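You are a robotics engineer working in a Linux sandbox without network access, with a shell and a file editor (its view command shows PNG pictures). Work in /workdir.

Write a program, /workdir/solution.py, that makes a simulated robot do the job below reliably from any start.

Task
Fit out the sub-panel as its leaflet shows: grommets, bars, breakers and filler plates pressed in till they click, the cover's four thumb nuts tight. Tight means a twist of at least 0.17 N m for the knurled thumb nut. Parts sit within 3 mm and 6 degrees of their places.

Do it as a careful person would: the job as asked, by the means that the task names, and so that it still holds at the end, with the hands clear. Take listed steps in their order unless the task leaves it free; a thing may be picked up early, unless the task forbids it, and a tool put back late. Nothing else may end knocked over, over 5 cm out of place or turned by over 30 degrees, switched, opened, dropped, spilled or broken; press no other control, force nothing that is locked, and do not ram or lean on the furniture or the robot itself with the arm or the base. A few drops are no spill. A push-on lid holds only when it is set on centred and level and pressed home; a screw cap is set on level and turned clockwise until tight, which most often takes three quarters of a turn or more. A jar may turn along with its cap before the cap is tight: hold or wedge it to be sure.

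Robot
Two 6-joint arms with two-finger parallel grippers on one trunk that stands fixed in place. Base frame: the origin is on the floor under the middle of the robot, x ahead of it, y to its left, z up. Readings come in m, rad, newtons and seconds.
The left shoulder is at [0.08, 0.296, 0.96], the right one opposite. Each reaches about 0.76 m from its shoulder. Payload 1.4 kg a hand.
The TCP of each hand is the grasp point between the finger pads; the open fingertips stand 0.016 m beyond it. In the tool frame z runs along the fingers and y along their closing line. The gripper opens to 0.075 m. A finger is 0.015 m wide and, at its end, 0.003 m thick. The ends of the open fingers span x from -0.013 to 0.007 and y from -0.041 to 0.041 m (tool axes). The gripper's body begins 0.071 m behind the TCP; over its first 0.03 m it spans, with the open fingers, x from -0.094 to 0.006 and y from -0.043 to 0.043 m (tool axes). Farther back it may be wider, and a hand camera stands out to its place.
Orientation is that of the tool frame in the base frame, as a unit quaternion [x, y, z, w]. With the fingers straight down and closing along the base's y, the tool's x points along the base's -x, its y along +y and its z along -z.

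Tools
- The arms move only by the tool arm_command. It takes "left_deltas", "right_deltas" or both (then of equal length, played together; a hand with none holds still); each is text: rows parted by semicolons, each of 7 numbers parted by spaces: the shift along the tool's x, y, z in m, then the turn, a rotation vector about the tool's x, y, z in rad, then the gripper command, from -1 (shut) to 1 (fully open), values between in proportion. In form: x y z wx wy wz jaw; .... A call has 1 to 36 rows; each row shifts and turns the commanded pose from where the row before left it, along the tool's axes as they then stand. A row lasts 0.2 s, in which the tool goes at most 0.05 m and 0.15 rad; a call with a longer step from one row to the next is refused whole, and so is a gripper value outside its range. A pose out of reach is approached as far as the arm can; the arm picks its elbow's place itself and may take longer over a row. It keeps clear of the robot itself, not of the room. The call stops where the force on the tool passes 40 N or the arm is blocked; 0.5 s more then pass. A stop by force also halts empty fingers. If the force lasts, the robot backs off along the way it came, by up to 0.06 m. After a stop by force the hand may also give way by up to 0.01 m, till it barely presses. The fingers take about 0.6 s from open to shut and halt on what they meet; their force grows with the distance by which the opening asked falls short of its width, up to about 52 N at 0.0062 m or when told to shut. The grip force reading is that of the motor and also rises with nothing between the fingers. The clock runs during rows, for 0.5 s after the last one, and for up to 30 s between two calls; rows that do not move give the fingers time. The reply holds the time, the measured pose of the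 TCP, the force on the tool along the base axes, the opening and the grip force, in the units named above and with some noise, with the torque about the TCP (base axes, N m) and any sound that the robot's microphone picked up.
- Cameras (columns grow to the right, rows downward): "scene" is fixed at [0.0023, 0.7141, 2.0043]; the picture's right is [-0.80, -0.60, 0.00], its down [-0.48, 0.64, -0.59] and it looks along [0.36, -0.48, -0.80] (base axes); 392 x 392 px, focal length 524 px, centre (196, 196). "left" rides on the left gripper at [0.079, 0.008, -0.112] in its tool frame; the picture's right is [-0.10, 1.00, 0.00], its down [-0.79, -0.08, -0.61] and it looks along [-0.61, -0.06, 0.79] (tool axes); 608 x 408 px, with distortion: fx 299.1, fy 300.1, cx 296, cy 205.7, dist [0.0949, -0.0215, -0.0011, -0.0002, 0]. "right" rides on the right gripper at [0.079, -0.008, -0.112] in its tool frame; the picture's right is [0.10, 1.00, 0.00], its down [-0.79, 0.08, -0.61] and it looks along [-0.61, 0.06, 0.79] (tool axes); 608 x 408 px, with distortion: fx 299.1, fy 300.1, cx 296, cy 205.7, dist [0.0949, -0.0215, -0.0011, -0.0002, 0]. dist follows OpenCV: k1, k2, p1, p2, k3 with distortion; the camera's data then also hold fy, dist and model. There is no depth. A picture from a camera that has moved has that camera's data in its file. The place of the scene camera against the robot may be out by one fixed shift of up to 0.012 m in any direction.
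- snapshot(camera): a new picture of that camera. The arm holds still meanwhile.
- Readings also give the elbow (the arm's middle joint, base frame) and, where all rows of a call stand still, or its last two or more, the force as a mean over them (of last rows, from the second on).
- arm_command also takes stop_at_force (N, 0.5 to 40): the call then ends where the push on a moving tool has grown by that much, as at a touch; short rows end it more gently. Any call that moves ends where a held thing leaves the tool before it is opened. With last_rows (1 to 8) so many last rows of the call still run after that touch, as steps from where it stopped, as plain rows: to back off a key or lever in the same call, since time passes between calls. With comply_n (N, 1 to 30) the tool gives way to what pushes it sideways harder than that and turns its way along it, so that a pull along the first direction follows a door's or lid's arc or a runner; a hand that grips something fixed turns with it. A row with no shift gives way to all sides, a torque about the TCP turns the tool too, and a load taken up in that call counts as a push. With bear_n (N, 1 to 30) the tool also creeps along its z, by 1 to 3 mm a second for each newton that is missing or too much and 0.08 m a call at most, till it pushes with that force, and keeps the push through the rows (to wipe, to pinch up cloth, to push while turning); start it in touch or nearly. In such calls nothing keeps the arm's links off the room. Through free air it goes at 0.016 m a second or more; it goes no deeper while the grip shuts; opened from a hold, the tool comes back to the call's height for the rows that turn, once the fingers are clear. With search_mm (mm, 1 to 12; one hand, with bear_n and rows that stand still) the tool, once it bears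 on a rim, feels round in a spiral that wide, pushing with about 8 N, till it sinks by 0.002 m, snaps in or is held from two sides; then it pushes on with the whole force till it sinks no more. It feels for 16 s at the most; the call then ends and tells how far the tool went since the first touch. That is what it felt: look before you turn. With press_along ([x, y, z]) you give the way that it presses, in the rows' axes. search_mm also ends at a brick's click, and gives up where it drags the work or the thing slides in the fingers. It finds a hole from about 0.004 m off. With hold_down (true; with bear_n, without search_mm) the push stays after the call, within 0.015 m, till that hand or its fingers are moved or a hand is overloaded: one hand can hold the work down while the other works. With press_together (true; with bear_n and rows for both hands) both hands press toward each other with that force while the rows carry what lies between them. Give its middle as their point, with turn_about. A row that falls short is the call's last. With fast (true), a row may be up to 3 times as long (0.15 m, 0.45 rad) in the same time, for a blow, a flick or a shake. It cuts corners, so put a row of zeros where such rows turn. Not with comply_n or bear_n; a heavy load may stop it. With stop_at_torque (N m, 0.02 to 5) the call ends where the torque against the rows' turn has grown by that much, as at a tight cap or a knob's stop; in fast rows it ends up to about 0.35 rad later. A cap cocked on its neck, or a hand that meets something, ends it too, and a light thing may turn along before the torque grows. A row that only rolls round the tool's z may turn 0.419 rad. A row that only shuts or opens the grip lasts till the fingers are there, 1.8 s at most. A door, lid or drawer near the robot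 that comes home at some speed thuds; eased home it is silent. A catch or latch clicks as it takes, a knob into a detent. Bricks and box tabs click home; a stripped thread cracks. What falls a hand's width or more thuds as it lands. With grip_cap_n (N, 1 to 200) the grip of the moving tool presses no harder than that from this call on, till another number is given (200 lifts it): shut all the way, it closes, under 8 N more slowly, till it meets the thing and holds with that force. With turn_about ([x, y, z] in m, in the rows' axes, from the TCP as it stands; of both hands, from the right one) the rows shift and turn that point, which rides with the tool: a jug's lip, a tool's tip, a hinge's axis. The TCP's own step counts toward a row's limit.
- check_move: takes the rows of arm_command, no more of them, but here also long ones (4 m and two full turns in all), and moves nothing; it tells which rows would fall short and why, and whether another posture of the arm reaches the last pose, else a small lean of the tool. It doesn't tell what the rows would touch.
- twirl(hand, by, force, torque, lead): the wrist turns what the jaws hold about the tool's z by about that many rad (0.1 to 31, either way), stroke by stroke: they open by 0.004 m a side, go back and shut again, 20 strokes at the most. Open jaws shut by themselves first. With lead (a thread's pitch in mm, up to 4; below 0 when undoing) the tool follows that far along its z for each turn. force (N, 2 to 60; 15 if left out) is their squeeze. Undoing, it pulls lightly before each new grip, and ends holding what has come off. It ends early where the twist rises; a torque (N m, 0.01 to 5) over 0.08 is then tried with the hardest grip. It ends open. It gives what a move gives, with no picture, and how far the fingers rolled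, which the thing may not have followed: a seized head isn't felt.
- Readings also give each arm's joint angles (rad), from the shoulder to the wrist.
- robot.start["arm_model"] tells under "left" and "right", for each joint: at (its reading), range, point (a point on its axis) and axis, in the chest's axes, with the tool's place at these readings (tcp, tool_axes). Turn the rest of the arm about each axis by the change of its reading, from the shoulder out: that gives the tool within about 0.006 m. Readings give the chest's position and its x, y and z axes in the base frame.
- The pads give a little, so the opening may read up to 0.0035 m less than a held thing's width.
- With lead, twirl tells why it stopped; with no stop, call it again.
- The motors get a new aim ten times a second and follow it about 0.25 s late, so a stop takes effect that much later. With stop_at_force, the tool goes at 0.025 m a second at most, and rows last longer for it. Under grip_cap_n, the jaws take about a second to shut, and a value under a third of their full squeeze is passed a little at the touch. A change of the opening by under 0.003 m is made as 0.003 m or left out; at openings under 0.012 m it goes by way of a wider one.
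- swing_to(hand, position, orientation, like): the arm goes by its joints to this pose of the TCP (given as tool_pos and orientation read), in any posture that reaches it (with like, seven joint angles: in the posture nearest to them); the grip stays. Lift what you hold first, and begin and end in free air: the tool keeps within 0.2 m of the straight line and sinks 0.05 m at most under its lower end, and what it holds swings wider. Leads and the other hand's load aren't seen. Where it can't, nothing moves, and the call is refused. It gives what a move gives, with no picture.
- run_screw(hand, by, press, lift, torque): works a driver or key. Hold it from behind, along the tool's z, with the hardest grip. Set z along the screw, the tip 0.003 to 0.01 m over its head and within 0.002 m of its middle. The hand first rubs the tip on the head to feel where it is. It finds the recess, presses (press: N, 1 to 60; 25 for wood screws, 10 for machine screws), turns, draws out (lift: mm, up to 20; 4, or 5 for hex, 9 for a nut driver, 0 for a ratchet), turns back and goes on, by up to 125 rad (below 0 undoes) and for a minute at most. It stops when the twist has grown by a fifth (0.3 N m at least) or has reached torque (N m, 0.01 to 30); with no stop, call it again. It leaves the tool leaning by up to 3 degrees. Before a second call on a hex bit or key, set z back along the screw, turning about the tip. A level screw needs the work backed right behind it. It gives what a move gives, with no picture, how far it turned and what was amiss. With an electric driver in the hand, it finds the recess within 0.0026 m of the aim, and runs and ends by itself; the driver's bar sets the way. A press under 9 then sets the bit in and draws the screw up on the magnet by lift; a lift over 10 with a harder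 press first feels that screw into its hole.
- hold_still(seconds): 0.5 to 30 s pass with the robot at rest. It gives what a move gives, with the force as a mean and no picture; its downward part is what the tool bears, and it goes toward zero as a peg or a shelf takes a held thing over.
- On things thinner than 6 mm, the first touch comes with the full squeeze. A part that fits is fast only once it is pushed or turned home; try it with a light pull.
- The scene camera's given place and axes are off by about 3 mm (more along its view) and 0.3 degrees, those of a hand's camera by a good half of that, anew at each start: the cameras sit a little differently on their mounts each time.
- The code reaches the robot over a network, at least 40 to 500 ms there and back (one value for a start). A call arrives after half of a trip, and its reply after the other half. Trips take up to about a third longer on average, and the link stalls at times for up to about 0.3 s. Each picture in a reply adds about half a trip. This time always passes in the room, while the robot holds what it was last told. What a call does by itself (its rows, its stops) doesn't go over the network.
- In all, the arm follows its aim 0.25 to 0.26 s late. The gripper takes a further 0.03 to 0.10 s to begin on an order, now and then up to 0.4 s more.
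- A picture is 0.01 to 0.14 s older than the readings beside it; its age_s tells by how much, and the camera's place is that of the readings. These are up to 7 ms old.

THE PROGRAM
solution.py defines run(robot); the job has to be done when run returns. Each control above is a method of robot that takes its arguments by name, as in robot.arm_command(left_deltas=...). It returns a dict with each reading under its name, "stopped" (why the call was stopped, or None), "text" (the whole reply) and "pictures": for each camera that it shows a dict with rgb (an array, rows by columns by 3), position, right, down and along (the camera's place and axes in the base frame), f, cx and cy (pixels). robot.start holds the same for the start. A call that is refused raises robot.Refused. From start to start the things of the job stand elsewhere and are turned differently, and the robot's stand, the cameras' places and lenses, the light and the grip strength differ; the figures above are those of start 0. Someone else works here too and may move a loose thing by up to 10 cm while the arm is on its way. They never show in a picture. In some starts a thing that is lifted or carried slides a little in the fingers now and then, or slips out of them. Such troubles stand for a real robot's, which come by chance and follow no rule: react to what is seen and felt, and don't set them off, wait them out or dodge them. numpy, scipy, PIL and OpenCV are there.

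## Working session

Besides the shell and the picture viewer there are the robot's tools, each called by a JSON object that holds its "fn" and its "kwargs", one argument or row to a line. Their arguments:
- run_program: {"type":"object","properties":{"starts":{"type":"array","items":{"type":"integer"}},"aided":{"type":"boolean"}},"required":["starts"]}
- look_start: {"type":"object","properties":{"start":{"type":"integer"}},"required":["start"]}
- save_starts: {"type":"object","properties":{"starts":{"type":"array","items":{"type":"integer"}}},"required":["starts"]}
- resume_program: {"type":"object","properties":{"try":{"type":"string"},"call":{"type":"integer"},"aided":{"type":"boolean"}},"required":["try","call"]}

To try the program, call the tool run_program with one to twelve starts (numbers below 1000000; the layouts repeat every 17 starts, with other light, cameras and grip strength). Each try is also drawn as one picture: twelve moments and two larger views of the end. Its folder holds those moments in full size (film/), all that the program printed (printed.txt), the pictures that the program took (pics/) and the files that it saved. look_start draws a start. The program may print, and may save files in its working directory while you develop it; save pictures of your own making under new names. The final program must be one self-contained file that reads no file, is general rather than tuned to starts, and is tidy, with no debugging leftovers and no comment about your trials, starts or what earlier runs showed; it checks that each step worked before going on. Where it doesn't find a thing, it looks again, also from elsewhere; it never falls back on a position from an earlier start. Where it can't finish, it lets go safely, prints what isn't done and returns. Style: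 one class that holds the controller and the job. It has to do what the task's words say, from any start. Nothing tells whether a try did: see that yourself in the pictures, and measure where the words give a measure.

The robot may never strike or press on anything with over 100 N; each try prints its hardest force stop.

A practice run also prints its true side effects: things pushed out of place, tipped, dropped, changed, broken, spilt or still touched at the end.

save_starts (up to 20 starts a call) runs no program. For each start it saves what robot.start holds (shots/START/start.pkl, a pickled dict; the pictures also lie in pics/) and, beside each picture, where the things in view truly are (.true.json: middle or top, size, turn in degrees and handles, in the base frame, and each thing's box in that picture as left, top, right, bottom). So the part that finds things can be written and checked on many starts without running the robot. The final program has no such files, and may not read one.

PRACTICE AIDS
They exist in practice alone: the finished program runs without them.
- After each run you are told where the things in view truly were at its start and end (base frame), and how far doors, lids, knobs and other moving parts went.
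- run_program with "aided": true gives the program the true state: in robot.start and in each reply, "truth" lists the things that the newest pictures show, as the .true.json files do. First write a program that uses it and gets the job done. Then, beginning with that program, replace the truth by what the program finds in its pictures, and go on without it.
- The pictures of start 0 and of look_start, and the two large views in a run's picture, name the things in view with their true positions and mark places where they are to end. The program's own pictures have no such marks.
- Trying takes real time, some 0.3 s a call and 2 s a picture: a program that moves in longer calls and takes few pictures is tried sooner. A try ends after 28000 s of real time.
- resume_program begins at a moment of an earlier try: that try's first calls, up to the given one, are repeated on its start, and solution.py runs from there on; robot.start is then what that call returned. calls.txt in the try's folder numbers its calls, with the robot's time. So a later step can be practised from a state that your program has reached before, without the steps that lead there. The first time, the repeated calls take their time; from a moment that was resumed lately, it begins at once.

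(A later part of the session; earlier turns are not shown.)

```bash
cd /workdir; wc -l src/*
```

```text
   176 src/a_geom.py
   315 src/b_vision.py
    87 src/c_models.py
   175 src/d_parts.py
   166 src/e_job.py
   262 src/f_motion.py
   196 src/g_find.py
   141 src/h_plan.py
   301 src/i_act.py
   166 src/i_free.py
   209 src/j_seat.py
    85 src/k_run.py
  2279 total
```

```bash
cd /workdir; cat src/a_geom.py src/b_vision.py
```

```text
"""Fit out the sub-panel: grommets, bars, breakers, cover, thumb nuts and filler plates.

Everything is found by fitting solid models to the hand cameras' pictures. The panel also serves as the
target on which the arms' readings are calibrated. Poses are 4 x 4 matrices in metres; models are drawn in mm.
"""
from contextlib import suppress
from functools import lru_cache
from types import SimpleNamespace as NS

import cv2
import numpy as np
from scipy.spatial import ConvexHull
from scipy.spatial.transform import Rotation

# ---------------------------------------------------------------- poses

X, Y, Z = 0, 1, 2
UP = np.array([0.0, 0.0, 1.0])
QUARTER = np.pi / 2


def frame(shift=(0, 0, 0), turn=(0, 0, 0)):
    shift, turn = np.broadcast_arrays(np.asarray(shift, float), np.asarray(turn, float))
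    T = np.zeros(shift.shape[:-1] + (4, 4))
    T[..., :3, :3] = Rotation.from_rotvec(turn.reshape(-1, 3).copy()).as_matrix().reshape(T[..., :3, :3].shape)
    T[..., :3, 3], T[..., 3, 3] = shift, 1
    return T


def about(axis, angle):
    angle = np.asarray(angle, float)
    T = np.zeros(angle.shape + (4, 4))
    i, j = (axis + 1) % 3, (axis + 2) % 3
    T[..., axis, axis] = T[..., 3, 3] = 1
    T[..., i, i] = T[..., j, j] = np.cos(angle)
    T[..., j, i] = np.sin(angle)
    T[..., i, j] = -T[..., j, i]
    return T


def inv(T):
    out = np.zeros_like(T)
    out[..., :3, :3] = np.swapaxes(T[..., :3, :3], -1, -2)
    out[..., :3, 3] = -(out[..., :3, :3] @ T[..., :3, 3:])[..., 0]
    out[..., 3, 3] = 1
    return out


def put(T, points):
    """Points (n, 3) carried by one pose or by each of a stack of poses; one point by one pose."""
    points = np.asarray(points, float)
    shift = T[..., :3, 3] if points.ndim == 1 else T[..., None, :3, 3]
    return points @ np.swapaxes(T[..., :3, :3], -1, -2) + shift


def twist(T):
    """A pose as its shift and rotation vector."""
    turn = Rotation.from_matrix(T[..., :3, :3].reshape(-1, 3, 3)).as_rotvec()
    return np.concatenate([T[..., :3, 3], turn.reshape(T.shape[:-2] + (3,))], -1)


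def untwist(v):
    return frame(v[..., :3], v[..., 3:])


def flat_poses(rows, height):
    """Level poses from rows of x, y and yaw."""
    T = about(Z, rows[..., 2])
    T[..., :2, 3], T[..., Z, 3] = rows[..., :2], height
    return T


def lifted(T, height):
    return frame(np.multiply.outer(height, UP)) @ T


def aimed(at, heading, lean, roll=0):
    """A tool pose with the fingers leaning from straight down toward a heading."""
    return frame(at) @ about(Z, heading) @ about(Y, np.pi - lean) @ about(Z, roll)


def norm(v):
    return np.linalg.norm(v, axis=-1)


def grid(*axes):
    return np.stack(np.meshgrid(*axes, indexing='ij'), -1).reshape(-1, len(axes))


def between(knots, step):
    """Rows that run straight from knot to knot in steps of at most this size, without the last knot."""
    return np.vstack([np.linspace(a, b, 1 + int(np.abs(b - a).max() / step), endpoint=False) for a, b in zip(knots, knots[1:])])


def settle_fit(misses, x, trusted):
    """Robust least squares for a nearly linear problem; the first `trusted` misses are never outliers."""
    for _ in range(2):
        r = misses(x)
        J = np.array([misses(x + d) - r for d in 1e-5 * np.eye(len(x))]).T * 1e5
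        w = np.ones(len(r))
        for _ in range(8):
            d = -np.linalg.solve(J.T @ (J * w[:, None]), J.T @ (w * r))
            w[trusted:] = 1 / (1 + ((r + J @ d)[trusted:] / 2.5) ** 2)
        x = x + d
    return x


# ---------------------------------------------------------------- the arm

AXES = (Z, Y, Y, Y, X, Z)
JOINTS = [0, 1, 3, 4, 5, 6]
MASSES = ((1, (0, 0, 0.13), 1.2), (2, (-0.04, 0, 0.12), 0.9), (3, (0, 0, 0.04), 0.4), (4, (0, 0, 0.02), 0.4),
          (5, (0, 0, 0.07), 0.6))


def arm_geometry(model, chest):
    """Links and limits of an arm, with its joints counted from the upright posture."""
    at, axis, point, limits = (np.array(model[key])[JOINTS] for key in ('at', 'axis', 'point', 'range'))
    side = np.sign(axis[0, Z])
    sign, zero = np.array([side, 1, 1, 1, side, side]), np.array([0, 0, 0, 0, np.pi / 2, 0])
    q = (at - zero) * sign
    point = np.vstack([point, model['tcp']]) + chest
    point[4] = point[5] = point[5] + axis[5] * ((point[4] - point[5]) @ axis[5])
    links, T = [], np.eye(4)
    for i in range(7):
        links.append(put(inv(T), point[i]))
        T = T @ frame(links[-1]) @ (about(AXES[i], q[i]) if i < 6 else np.eye(4))
    limits = np.sort((limits - zero[:, None]) * sign[:, None], 1)
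    return NS(links=np.array(links), shifts=frame(links), limits=limits, sign=sign, zero=zero)


def link_frames(arm, q):
    T, out = np.eye(4), []
    for i in range(6):
        T = T @ arm.shifts[i] @ about(AXES[i], q[..., i])
        out.append(T)
    return out + [T @ arm.shifts[6]]


def forward(arm, q):
    return link_frames(arm, q)[6]


def inverse(arm, T):
    L, R = arm.links, T[..., :3, :3]
    wrist = T[..., :3, 3] - R @ L[6] - L[0]
    q0 = np.arctan2(wrist[..., Y], wrist[..., X])
    M = about(Z, -q0)[..., :3, :3] @ R
    pitch = np.arctan2(M[..., 0, 2], M[..., 2, 2]) % (2 * np.pi)
    r = np.hypot(wrist[..., X], wrist[..., Y]) - L[1, X] - L[4, Z] * np.sin(pitch)
    h = wrist[..., Z] - L[1, Z] - L[4, Z] * np.cos(pitch)
    upper, fore = L[2, Z], np.hypot(L[3, X], L[3, Z])
    elbow = np.arccos(((r * r + h * h - upper ** 2 - fore ** 2) / (2 * upper * fore)).clip(-1, 1))
    q1 = np.arctan2(r, h) - np.arctan2(fore * np.sin(elbow), upper + fore * np.cos(elbow))
    q2 = elbow + np.arctan2(-L[3, X], L[3, Z])
    return np.stack([q0, q1, q2, pitch - q1 - q2, -np.arcsin(M[..., 1, 2].clip(-1, 1)),
                     np.arctan2(M[..., 1, 0], M[..., 1, 1])], -1)


def slack(arm, q):
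    """How far a posture is from the joints' limits and from a stretched elbow."""
    return np.minimum(np.minimum(q - arm.limits[:, 0], arm.limits[:, 1] - q).min(-1), q[..., 2] - 0.45)


def sag(arm, q):
    """What the joints give under the arm's weight, unseen by the motors."""
    F = link_frames(arm, q)
    torque = np.zeros(q.shape)
    for j in (3, 4):
        for link, centre, mass in MASSES:
            if link >= j:
                lever = F[link][..., :3, :3] @ np.array(centre) + F[link][..., :3, 3] - F[j][..., :3, 3]
                torque[..., j] -= (np.cross(lever, 9.81 * mass * UP) * F[j][..., :3, AXES[j]]).sum(-1)
    return np.array([0, 0, 0, 0.009, 0, 0]) * torque + np.array([0, 0, 0, 0.002, 0.004, 0]) * np.tanh(torque / 0.1)


# ---------------------------------------------------------------- solid models and their fit to pictures

PAINTS = dict(wood=(165, 130, 92), board=(140, 100, 50), steel=(128, 128, 130), black=(48, 45, 42), hole=(40, 28, 16),
              copper=(215, 120, 65), white=(205, 198, 185), metal=(175, 172, 166), green=(40, 120, 50),
              red=(190, 45, 40), blue=(45, 85, 175), brass=(200, 155, 50), yellow=(215, 160, 25), hand=(55, 53, 50))
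PAINT = {name: i for i, name in enumerate(PAINTS)}
COLOURS = [PAINT[name] for name in ('green', 'red', 'blue', 'yellow', 'copper')]
TINT = np.log(np.array(list(PAINTS.values()), float) + 20)
OPPONENT = np.array([[1 / 3, 1 / 3, 1 / 3], [0.9, -0.9, 0], [0.45, 0.45, -0.9]])


def solid(paint, corners, step=2.5, edges=True):
    """A convex solid, with marks spread along its edges."""
    pts = np.array(corners, float) / 1000
    hull = ConvexHull(pts)
    planes, face = np.unique(np.round(hull.equations, 6) + 0.0, axis=0, return_inverse=True)
    marks = []
    for i, neighbours in enumerate(hull.neighbors if edges else []):
        for j in neighbours:
            if i < j and face[i] != face[j]:
                a, b = pts[list(set(hull.simplices[i]) & set(hull.simplices[j]))]
                count = max(1, round(norm(b - a) * 1000 / step))
                for t in (np.arange(count) + 0.5) / count:
                    marks.append([*(a + t * (b - a)), *(b - a) / norm(b - a), *planes[face[i], :3], *planes[face[j], :3]])
    low, high = pts.min(0), pts.max(0)
    return NS(paint=PAINT[paint], planes=planes, pts=pts, faces=pts[hull.simplices], normals=hull.equations[:, :3],
              low=low, high=high, radius=norm(pts - (low + high) / 2).max(), marks=np.array(marks).reshape(-1, 12))


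def box(paint, x, y, z, foot=0, top=0, **options):
    """x and y are spans, or lengths about zero; the foot and the top may be chamfered."""
    x, y = [np.array((-v / 2, v / 2) if np.isscalar(v) else v) for v in (x, y)]
    levels = (z[0], foot), (z[0] + foot, 0), (z[1] - top, 0), (z[1], top)
    return solid(paint, np.unique(np.vstack([grid(x + (c, -c), y + (c, -c), [h]) for h, c in levels]), axis=0), **options)


def rod(paint, at, diameter, span, axis=Z, sides=16, **options):
    angle = (np.arange(sides) + 0.5) * 2 * np.pi / sides
    radius = np.resize(diameter, 2) / 2 / np.cos(np.pi / sides) ** 0.67
    pts = np.array([(at[0] + r * np.cos(a), at[1] + r * np.sin(a), h) for a in angle for r, h in zip(radius, span)])
    return solid(paint, pts[:, {Z: [0, 1, 2], Y: [0, 2, 1]}[axis]], **options)


def shape(solids):
    low, high = np.min([s.low for s in solids], 0), np.max([s.high for s in solids], 0)
    return NS(solids=solids, marks=np.vstack([s.marks for s in solids]), low=low, high=high, corners=grid(*zip(low, high)),
              owner=np.concatenate([np.full(len(s.marks), i) for i, s in enumerate(solids)]),
              mids=np.array([(s.low + s.high) / 2 for s in solids]), radii=np.array([s.radius for s in solids]))


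def shell(solids, spacing):
    """Points all over the surface of some solids."""
    pts = [s.pts for s in solids]
    for corners in np.vstack([s.faces for s in solids]):
        n = int(np.ceil(2 * norm(corners - np.roll(corners, 1, 0)).max() / spacing))
        share = grid(np.arange(n + 1), np.arange(n + 1)) / n
        pts.append(corners[0] + share[share.sum(1) <= 1] @ (corners[1:] - corners[0]))
    pts = np.vstack(pts)
    return pts[np.unique(np.round(pts / spacing), axis=0, return_index=True)[1]]


def gaps(things, pts, far=0.02):
    """How far each point is from the nearest of a list of (shape, pose); below zero inside one."""
    if pts.size > 300000 and len(pts) > 1:
        return np.concatenate([gaps(things, half, far) for half in np.array_split(pts, 2)])
    flat = np.ascontiguousarray(pts.reshape(-1, 3).T)
    out, low, high = np.full(flat.shape[1], far), flat.min(1, initial=9) - far, flat.max(1, initial=-9) + far
    for model, T in things:
        corners = put(T, model.corners)
        if (corners.min(0) < high).all() and (corners.max(0) > low).all():
            local = T[:3, :3].T @ (flat - T[:3, 3:])
            near = np.flatnonzero((np.abs(local - model.corners.mean(0)[:, None]) < (model.high - model.low)[:, None] / 2 + far).all(0))
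            local = local[:, near]
            for s in model.solids if len(near) else ():
                if s.high[Z] - s.low[Z] > 4e-4:
                    out[near] = np.minimum(out[near], (s.planes[:, :3] @ local + s.planes[:, 3:]).max(0))
    return out.reshape(pts.shape[:-1])


def cast(scene, rays):
    """The nearest hit of each camera ray on a list of (shape, pose in the camera's frame)."""
    n = len(rays)
    hit = NS(depth=np.full(n, 9.0), thing=np.full(n, -1), solid=np.full(n, -1), paint=np.full(n, -1),
             normal=np.zeros((n, 3)))
    length2 = (rays ** 2).sum(1)
    for k, (model, T) in enumerate(scene):
        eye, local = -T[:3, 3] @ T[:3, :3], rays @ T[:3, :3]
        rel = model.mids - eye
        near = (rel ** 2).sum(1)[:, None] - np.maximum(rel @ local.T, 0) ** 2 / length2 < model.radii[:, None] ** 2
        for i in np.flatnonzero(near.any(1)):
            s, idx = model.solids[i], np.flatnonzero(near[i])
            slope = s.planes[:, :3] @ local[idx].T + 1e-12
            t = -(s.planes[:, :3] @ eye + s.planes[:, 3])[:, None] / slope
            enter = np.where(slope < 0, t, -9)
            first = enter.max(0)
            ok = (first < np.where(slope > 0, t, 9).min(0)) & (first > 0) & (first < hit.depth[idx])
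            if ok.any():
                idx = idx[ok]
                hit.depth[idx], hit.thing[idx], hit.solid[idx], hit.paint[idx] = first[ok], k, i, s.paint
                hit.normal[idx] = s.planes[enter[:, ok].argmax(0), :3] @ T[:3, :3].T
    return hit


def develop(picture):
    """A picture freed of its distortion, with the camera's pose as it was read."""
    (h, w), f, centre = picture['rgb'].shape[:2], picture['f'], np.array([picture['cx'], picture['cy']])
    lens = np.array([[f, 0, centre[0]], [0, picture.get('fy', f), centre[1]], [0, 0, 1]])
    f *= 1.06
    ideal = np.array([[f, 0, centre[0]], [0, f, centre[1]], [0, 0, 1]])
    distortion = np.array(picture.get('dist', np.zeros(5)), float)
    mx, my = cv2.initUndistortRectifyMap(lens, distortion, None, ideal, (w, h), cv2.CV_32FC1)
    rgb = cv2.remap(picture['rgb'].astype(np.float32), mx, my, cv2.INTER_CUBIC, borderMode=cv2.BORDER_REPLICATE)
    axes = Rotation.from_matrix(np.array([picture[key] for key in ('right', 'down', 'along')]).T)
    return NS(log=np.log(cv2.GaussianBlur(rgb.clip(0, 255), (0, 0), 0.8) + 20), f=f, centre=centre, size=np.array([w, h]),
              rgb=rgb.clip(0, 255).astype(np.uint8),  #dbg
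              valid=(mx > 1) & (mx < w - 2) & (my > 3) & (my < h - 2), read=frame(picture['position'], axes.as_rotvec()))


def pixels(view, P):
    return P[..., :2] / np.maximum(P[..., 2:], 1e-3) * view.f + view.centre


def rays_at(view, uv):
    return np.c_[(uv - view.centre) / view.f, np.ones(len(uv))]


def sample(image, uv):
    flat = np.asarray(uv, np.float32).reshape(-1, 2)
    where = np.vstack([flat, np.zeros((256 - len(flat) % 256, 2), np.float32)]).reshape(-1, 256, 2)
    out = cv2.remap(image, where, None, cv2.INTER_LINEAR, borderMode=cv2.BORDER_REPLICATE)
    return out.reshape(-1, *image.shape[2:])[:len(flat)].reshape(*uv.shape[:-1], *image.shape[2:])


def outline(view, model, T, others=()):
    """The edge marks of a model that the camera can see, with the colour step expected across each."""
    m, R = model.marks, T[:3, :3]
    P = put(T, m[:, :3])
    front_a, front_b = (m[:, 6:9] @ R.T * P).sum(1) < 0, (m[:, 9:] @ R.T * P).sum(1) < 0
    smooth = (m[:, 6:9] * m[:, 9:]).sum(1) > 0.85
    uv = pixels(view, P)
    inside = (P[:, Z] > 0.02) & (uv > 3).all(1) & (uv < view.size - 4).all(1)
    idx = np.flatnonzero(np.where(smooth, front_a != front_b, front_a | front_b) & inside)
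    idx = idx[view.valid[uv[idx, 1].astype(int), uv[idx, 0].astype(int)]]
    P, uv = P[idx], uv[idx]
    along = pixels(view, P + m[idx, 3:6] @ R.T * 1e-3) - uv
    span = norm(along) + 1e-9
    normal = along[:, ::-1] * (-1, 1) / span[:, None]
    hit = cast([(model, T), *others], rays_at(view, np.vstack([uv + normal * d for d in (-0.15, 0.15, -2, 2)])))
    thing, owner, depth, paint, face = (a.reshape(4, len(idx), *a.shape[1:])
                                        for a in (hit.thing, hit.solid, hit.depth, hit.paint, hit.normal))
    before = depth < P[:, Z] - 0.002
    own = ((thing[:2] == 0) & (owner[:2] == model.owner[idx]) & (np.abs(depth[:2] - P[:, Z]) < 0.002)).any(0)
    covered = before[:2].any(0) | ((thing[2:] != 0) & before[2:]).any(0)
    differs = (paint[2] != paint[3]) | ((face[2] * face[3]).sum(1) < 0.8) | (np.abs(depth[2] - depth[3]) > 0.012)
    clean = (paint[0] == paint[2]) & (paint[1] == paint[3])
    keep = own & ~covered & differs & clean & (span > 0.25e-3 * view.f / P[:, Z])
    step = np.where((paint[2:] >= 0).all(0)[:, None], TINT[paint[3]] - TINT[paint[2]], 0) @ OPPONENT.T
    return NS(idx=idx[keep], pts=m[idx[keep], :3], normal=normal[keep], step=step[keep], uv=uv[keep])


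def matches(view, marks, uv, reach):
    """For each mark: how far across its edge the picture's edge lies, and how sure that is."""
    t = np.arange(-reach - 1.5, reach + 1.6, 0.5)
    profile = sample(view.log, uv[:, None] + marks.normal[:, None] * t[:, None]) @ OPPONENT.T
    slope, t = profile[:, 2:] - profile[:, :-2], t[1:-1]
    size = norm(marks.step)[:, None]
    signed = np.maximum((slope * (marks.step / (size + 1e-9))[:, None]).sum(2), 0)
    r = np.where(size > 0.45, signed, np.abs(slope[..., 0]))
    peak = (r[:, 1:-1] >= r[:, :-2]) & (r[:, 1:-1] > r[:, 2:])
    merit = peak * np.sqrt(r[:, 1:-1]) * np.exp(-0.5 * (t[1:-1] / (0.8 * reach)) ** 2)
    k, found = merit.argmax(1) + 1, merit.max(1) > 0
    a, b, c = (r[np.arange(len(k)), k + d] for d in (-1, 0, 1))
    offset = t[k] + 0.25 * (a - c) / np.minimum(a - 2 * b + c, -1e-6)
    return found * offset, found * b ** 2 / (b ** 2 + 0.04 ** 2)


def jacobian(view, T, marks):
    """Pixels across each edge per small shift and turn of the model in its own axes."""
    P = put(T, marks.pts)
    g = np.c_[marks.normal, -(marks.normal * P[:, :2]).sum(1) / P[:, Z]] * (view.f / P[:, 2:]) @ T[:3, :3]
    return np.c_[g, np.cross(marks.pts, g)]


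def fit(view, model, T, others=(), prior=None, reaches=(8, 5, 3, 2, 1.5), centre=None):
    """Draw a model's pose in the camera's frame onto the picture's edges; None if too little of it shows."""
    prior = stiffness(0.02, 0.2) if prior is None else prior
    back = inv(T if centre is None else centre)
    for reach in reaches:
        marks = outline(view, model, T, others)
        if len(marks.idx) < 10:
            return None
        for _ in range(3):
            offset, sure = matches(view, marks, pixels(view, put(T, marks.pts)), reach)
            J, away, d = jacobian(view, T, marks), twist(back @ T), np.zeros(6)
            for scale in (reach, reach / 2, reach / 3):
                w = sure / (1 + ((offset - J @ d) / scale) ** 2) ** 2 / 4
                info = J.T @ (J * w[:, None])
                d = np.linalg.solve(info + prior, J.T @ (w * offset) - prior @ away)
            T = T @ untwist(d)
    good = sure * np.exp(-0.5 * ((offset - J @ d) / 0.7) ** 2)
    return NS(T=T, info=info, score=good.mean(), count=len(good), marks=marks, good=good)


def stiffness(shift, turn, at=np.eye(4)):
    """The information matrix of a pose that is known to within these spreads at a frame that it carries."""
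    carry = np.kron(np.eye(2), at[:3, :3].T) @ np.block([[np.eye(3), np.cross(at[:3, 3], np.eye(3))], [np.zeros((3, 3)), np.eye(3)]])
    return carry.T @ np.diag(1 / np.r_[np.resize(shift, 3), np.resize(turn, 3)] ** 2) @ carry


# Lightness, warmth and greenness of each paint against the table's wood, and their spreads.
LOOKS = dict(wood=((-0.05, 0, 0), (0.22, 0.06, 0.015)), board=((-0.34, 0.12, 0.02), (0.2, 0.07, 0.017)),
             steel=((-0.1, -0.33, -0.025), (0.34, 0.08, 0.013)), black=((-0.55, -0.32, -0.022), (0.42, 0.1, 0.013)),
             hole=((-1.3, 0.1, -0.01), (0.25, 0.15, 0.035)), copper=((-0.1, 0.35, -0.06), (0.35, 0.18, 0.035)),
             white=((0.35, -0.28, -0.013), (0.22, 0.07, 0.012)), metal=((0.2, -0.33, -0.02), (0.28, 0.07, 0.012)),
             green=((-0.35, -0.36, 0.35), (0.45, 0.13, 0.11)), red=((-0.2, 0.42, -0.35), (0.45, 0.26, 0.11)),
             blue=((-0.15, -0.97, -0.08), (0.4, 0.25, 0.035)), brass=((0, 0.37, 0.16), (0.4, 0.12, 0.05)),
             yellow=((0, 0.55, 0.23), (0.27, 0.22, 0.08)), hand=((-0.8, -0.2, -0.02), (0.25, 0.09, 0.015)))
COARSE = 2


def coarse_pixels(view):
    return grid(np.arange(0, view.size[1], COARSE), np.arange(0, view.size[0], COARSE))[:, ::-1].astype(float)


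def rate_paints(view):
    """How well each paint suits each pixel of a coarse grid; the table sets the white balance, and glare has no hue."""
    features = view.log[::COARSE, ::COARSE] @ np.array([[1 / 3, 1, -0.5], [1 / 3, 0, 1], [1 / 3, -1, -0.5]])
    rays = rays_at(view, coarse_pixels(view)) @ view.pose[:3, :3].T
    spot = view.pose[:3, 3] + rays * ((TABLE_Z - view.pose[Z, 3]) / np.minimum(rays[:, 2:], -1e-3))
    near = (np.abs(spot[:, :2] - (0.45, 0)) < (0.3, 0.55)).all(1).reshape(features.shape[:2])
    seen = features[near & view.valid[::COARSE, ::COARSE]]
    wood = np.quantile(np.vstack([seen, (4.9, 0.38, 0.03)]), (0.6, 0.75, 0.5), axis=0).diagonal()
    for spread in ((1, 0.12, 0.05), (1, 0.1, 0.04), (0.5, 0.08, 0.03), (0.5, 0.06, 0.02), (0.4, 0.05, 0.02)):
        w = np.exp(-0.5 * (((seen - wood) / spread) ** 2).sum(1))
        wood = (w @ seen + wood) / (w.sum() + 1)
    features = (features - wood).astype(np.float32)
    trust = np.where(view.log[::COARSE, ::COARSE].max(-1, keepdims=True) > np.log(268), np.float32((1, 0.2, 0.01)), 1)
    suits = np.stack([-2.5 * np.log1p((trust * ((features - mean) / spread) ** 2).sum(-1) / 4) - 0.3 * np.log(spread.prod())
                      for mean, spread in np.array([LOOKS[name] for name in PAINTS], np.float32)], -1)
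    return np.maximum(suits - suits.max(-1, keepdims=True), -4).astype(np.float16)


def speckles(model, count):
    """Points spread over a model's open surface: place, normal, paint and the area that each stands for."""
    random, rows = np.random.default_rng(0), []
    areas = [norm(np.cross(s.faces[:, 1] - s.faces[:, 0], s.faces[:, 2] - s.faces[:, 0])) / 2 for s in model.solids]
    worth = [4 if s.paint in COLOURS else 1 for s in model.solids]
    for s, area, k in zip(model.solids, areas, worth):
        n = int(np.ceil(count * k * area.sum() / sum(a.sum() for a in areas)))
        which = np.searchsorted(np.cumsum(area) / area.sum(), (np.arange(n) + 0.5) / n)
        pts = np.einsum('nk,nki->ni', random.dirichlet((1, 1, 1), n), s.faces[which])
        above = pts + s.normals[which] * 4e-4
        free = np.all([(above @ o.planes[:, :3].T + o.planes[:, 3]).max(1) > 0 for o in model.solids], 0)
        rows.append(np.c_[pts, s.normals[which], np.full(n, s.paint), np.full(n, area.sum() / n)][free])
    return np.vstack(rows)


def explain(view, scene, afresh=True):
    """Note on a view's coarse grid the depth of the known things (shape, pose) and how well their paints suit it."""
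    size = view.suits.shape[:2]
    if afresh:
        view.depth, view.known = np.float32(9) * view.valid[::COARSE, ::COARSE], view.suits[..., 0].astype(np.float32)
        view.depth[[0, -1]] = view.depth[:, [0, -1]] = 0
    for model, T in scene:
        T = inv(view.pose) @ T
        corners = put(T, model.corners)
        uv = pixels(view, corners) / COARSE if corners[:, Z].min() > 0.01 else np.array([(0, 0), view.size])
        (u0, v0), (u1, v1) = (np.clip(limit, 0, size[::-1]).astype(int) for limit in (uv.min(0), uv.max(0) + 2))
        v, u = grid(np.arange(v0, v1), np.arange(u0, u1)).T
        hit = cast([(model, T)], rays_at(view, np.c_[u, v] * COARSE))
        near = (hit.thing >= 0) & (hit.depth < view.depth[v, u])
        v, u = v[near], u[near]
        view.depth[v, u], view.known[v, u] = hit.depth[near], view.suits[v, u, hit.paint[near]]


def gains(view, dots, poses):
    """For each pose: how much better the picture is explained with the thing there, and the pixels seen."""
    T = (inv(view.pose) @ poses).astype(np.float32)
    dots = dots.astype(np.float32)
    P = T[:, :3, :3] @ dots[:, :3].T + T[:, :3, 3:]
    facing = -(np.einsum('nji,nj->ni', T[:, :3, :3], T[:, :3, 3]) @ dots[:, 3:6].T + (dots[:, :3] * dots[:, 3:6]).sum(1))
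    depth = np.maximum(P[:, Z], 0.01)
    u, v = (((P[:, i] / depth * view.f + view.centre[i]) / COARSE + 0.5).clip(0, view.depth.shape[1 - i] - 1).astype(int)
            for i in (X, Y))
    area = np.maximum(facing, 0) * dots[:, 7] * view.f ** 2 / depth ** 3 * (depth < view.depth[v, u] + 0.003)
    return (area * (view.suits[v, u, dots[:, 6].astype(int)] - view.known[v, u])).sum(1), area.sum(1)


def edge_gains(view, marks, poses, blur):
    """For each pose in the camera's frame: how much of the expected edges the picture shows there."""
    soft = cv2.GaussianBlur(view.log, (0, 0), blur) @ OPPONENT.T.astype(np.float32)
    use = np.arange(len(marks.idx))[::len(marks.idx) // 200 + 1]
    size, uv = norm(marks.step[use]), pixels(view, put(poses, marks.pts[use]))
    step = sample(soft, uv + blur * marks.normal[use]) - sample(soft, uv - blur * marks.normal[use])
    agree = np.where(size > 0.45, (step * marks.step[use]).sum(-1) / (size + 1e-9), np.abs(step[..., 0]))
    return np.sqrt((agree * sample(view.valid.astype(np.float32), uv)).clip(0, 0.25)).sum(-1) / max(len(use), 1)


def seek(view, model, T, others, prior):
    """Like fit, for a pose that may be as far off as the prior allows: the best of several starts."""
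    marks, random = outline(view, model, T, others), np.random.default_rng(0)
    if len(marks.idx) < 10:
        return None
    spread = np.linalg.cholesky(np.linalg.inv(prior))
    draws = random.normal(size=(1500, 6))
    for blur, size in ((3, 0.3), (2, 0.12), (1.2, 0)):
        merit = edge_gains(view, marks, T @ untwist(draws @ spread.T), blur) - 0.002 * (draws ** 2).sum(1)
        spots, best = pixels(view, put(T @ untwist(draws @ spread.T), marks.pts[::len(marks.pts) // 8])), []
        for _ in range(12 if size else 3):
            best.append(merit.argmax())
            merit[norm(spots - spots[best[-1]]).mean(1) < 1.2 * blur + 1] = -9
        draws = (draws[best][:, None] + size * random.normal(size=(len(best), 60 if size else 1, 6))).reshape(-1, 6)
    fits = [fit(view, model, start, others, prior, (4, 2.5, 1.5, 1.5), T) for start in [T, *(T @ untwist(draws @ spread.T))]]
    return max(filter(None, fits), key=lambda found: found.score * found.count ** 0.3, default=None)
```

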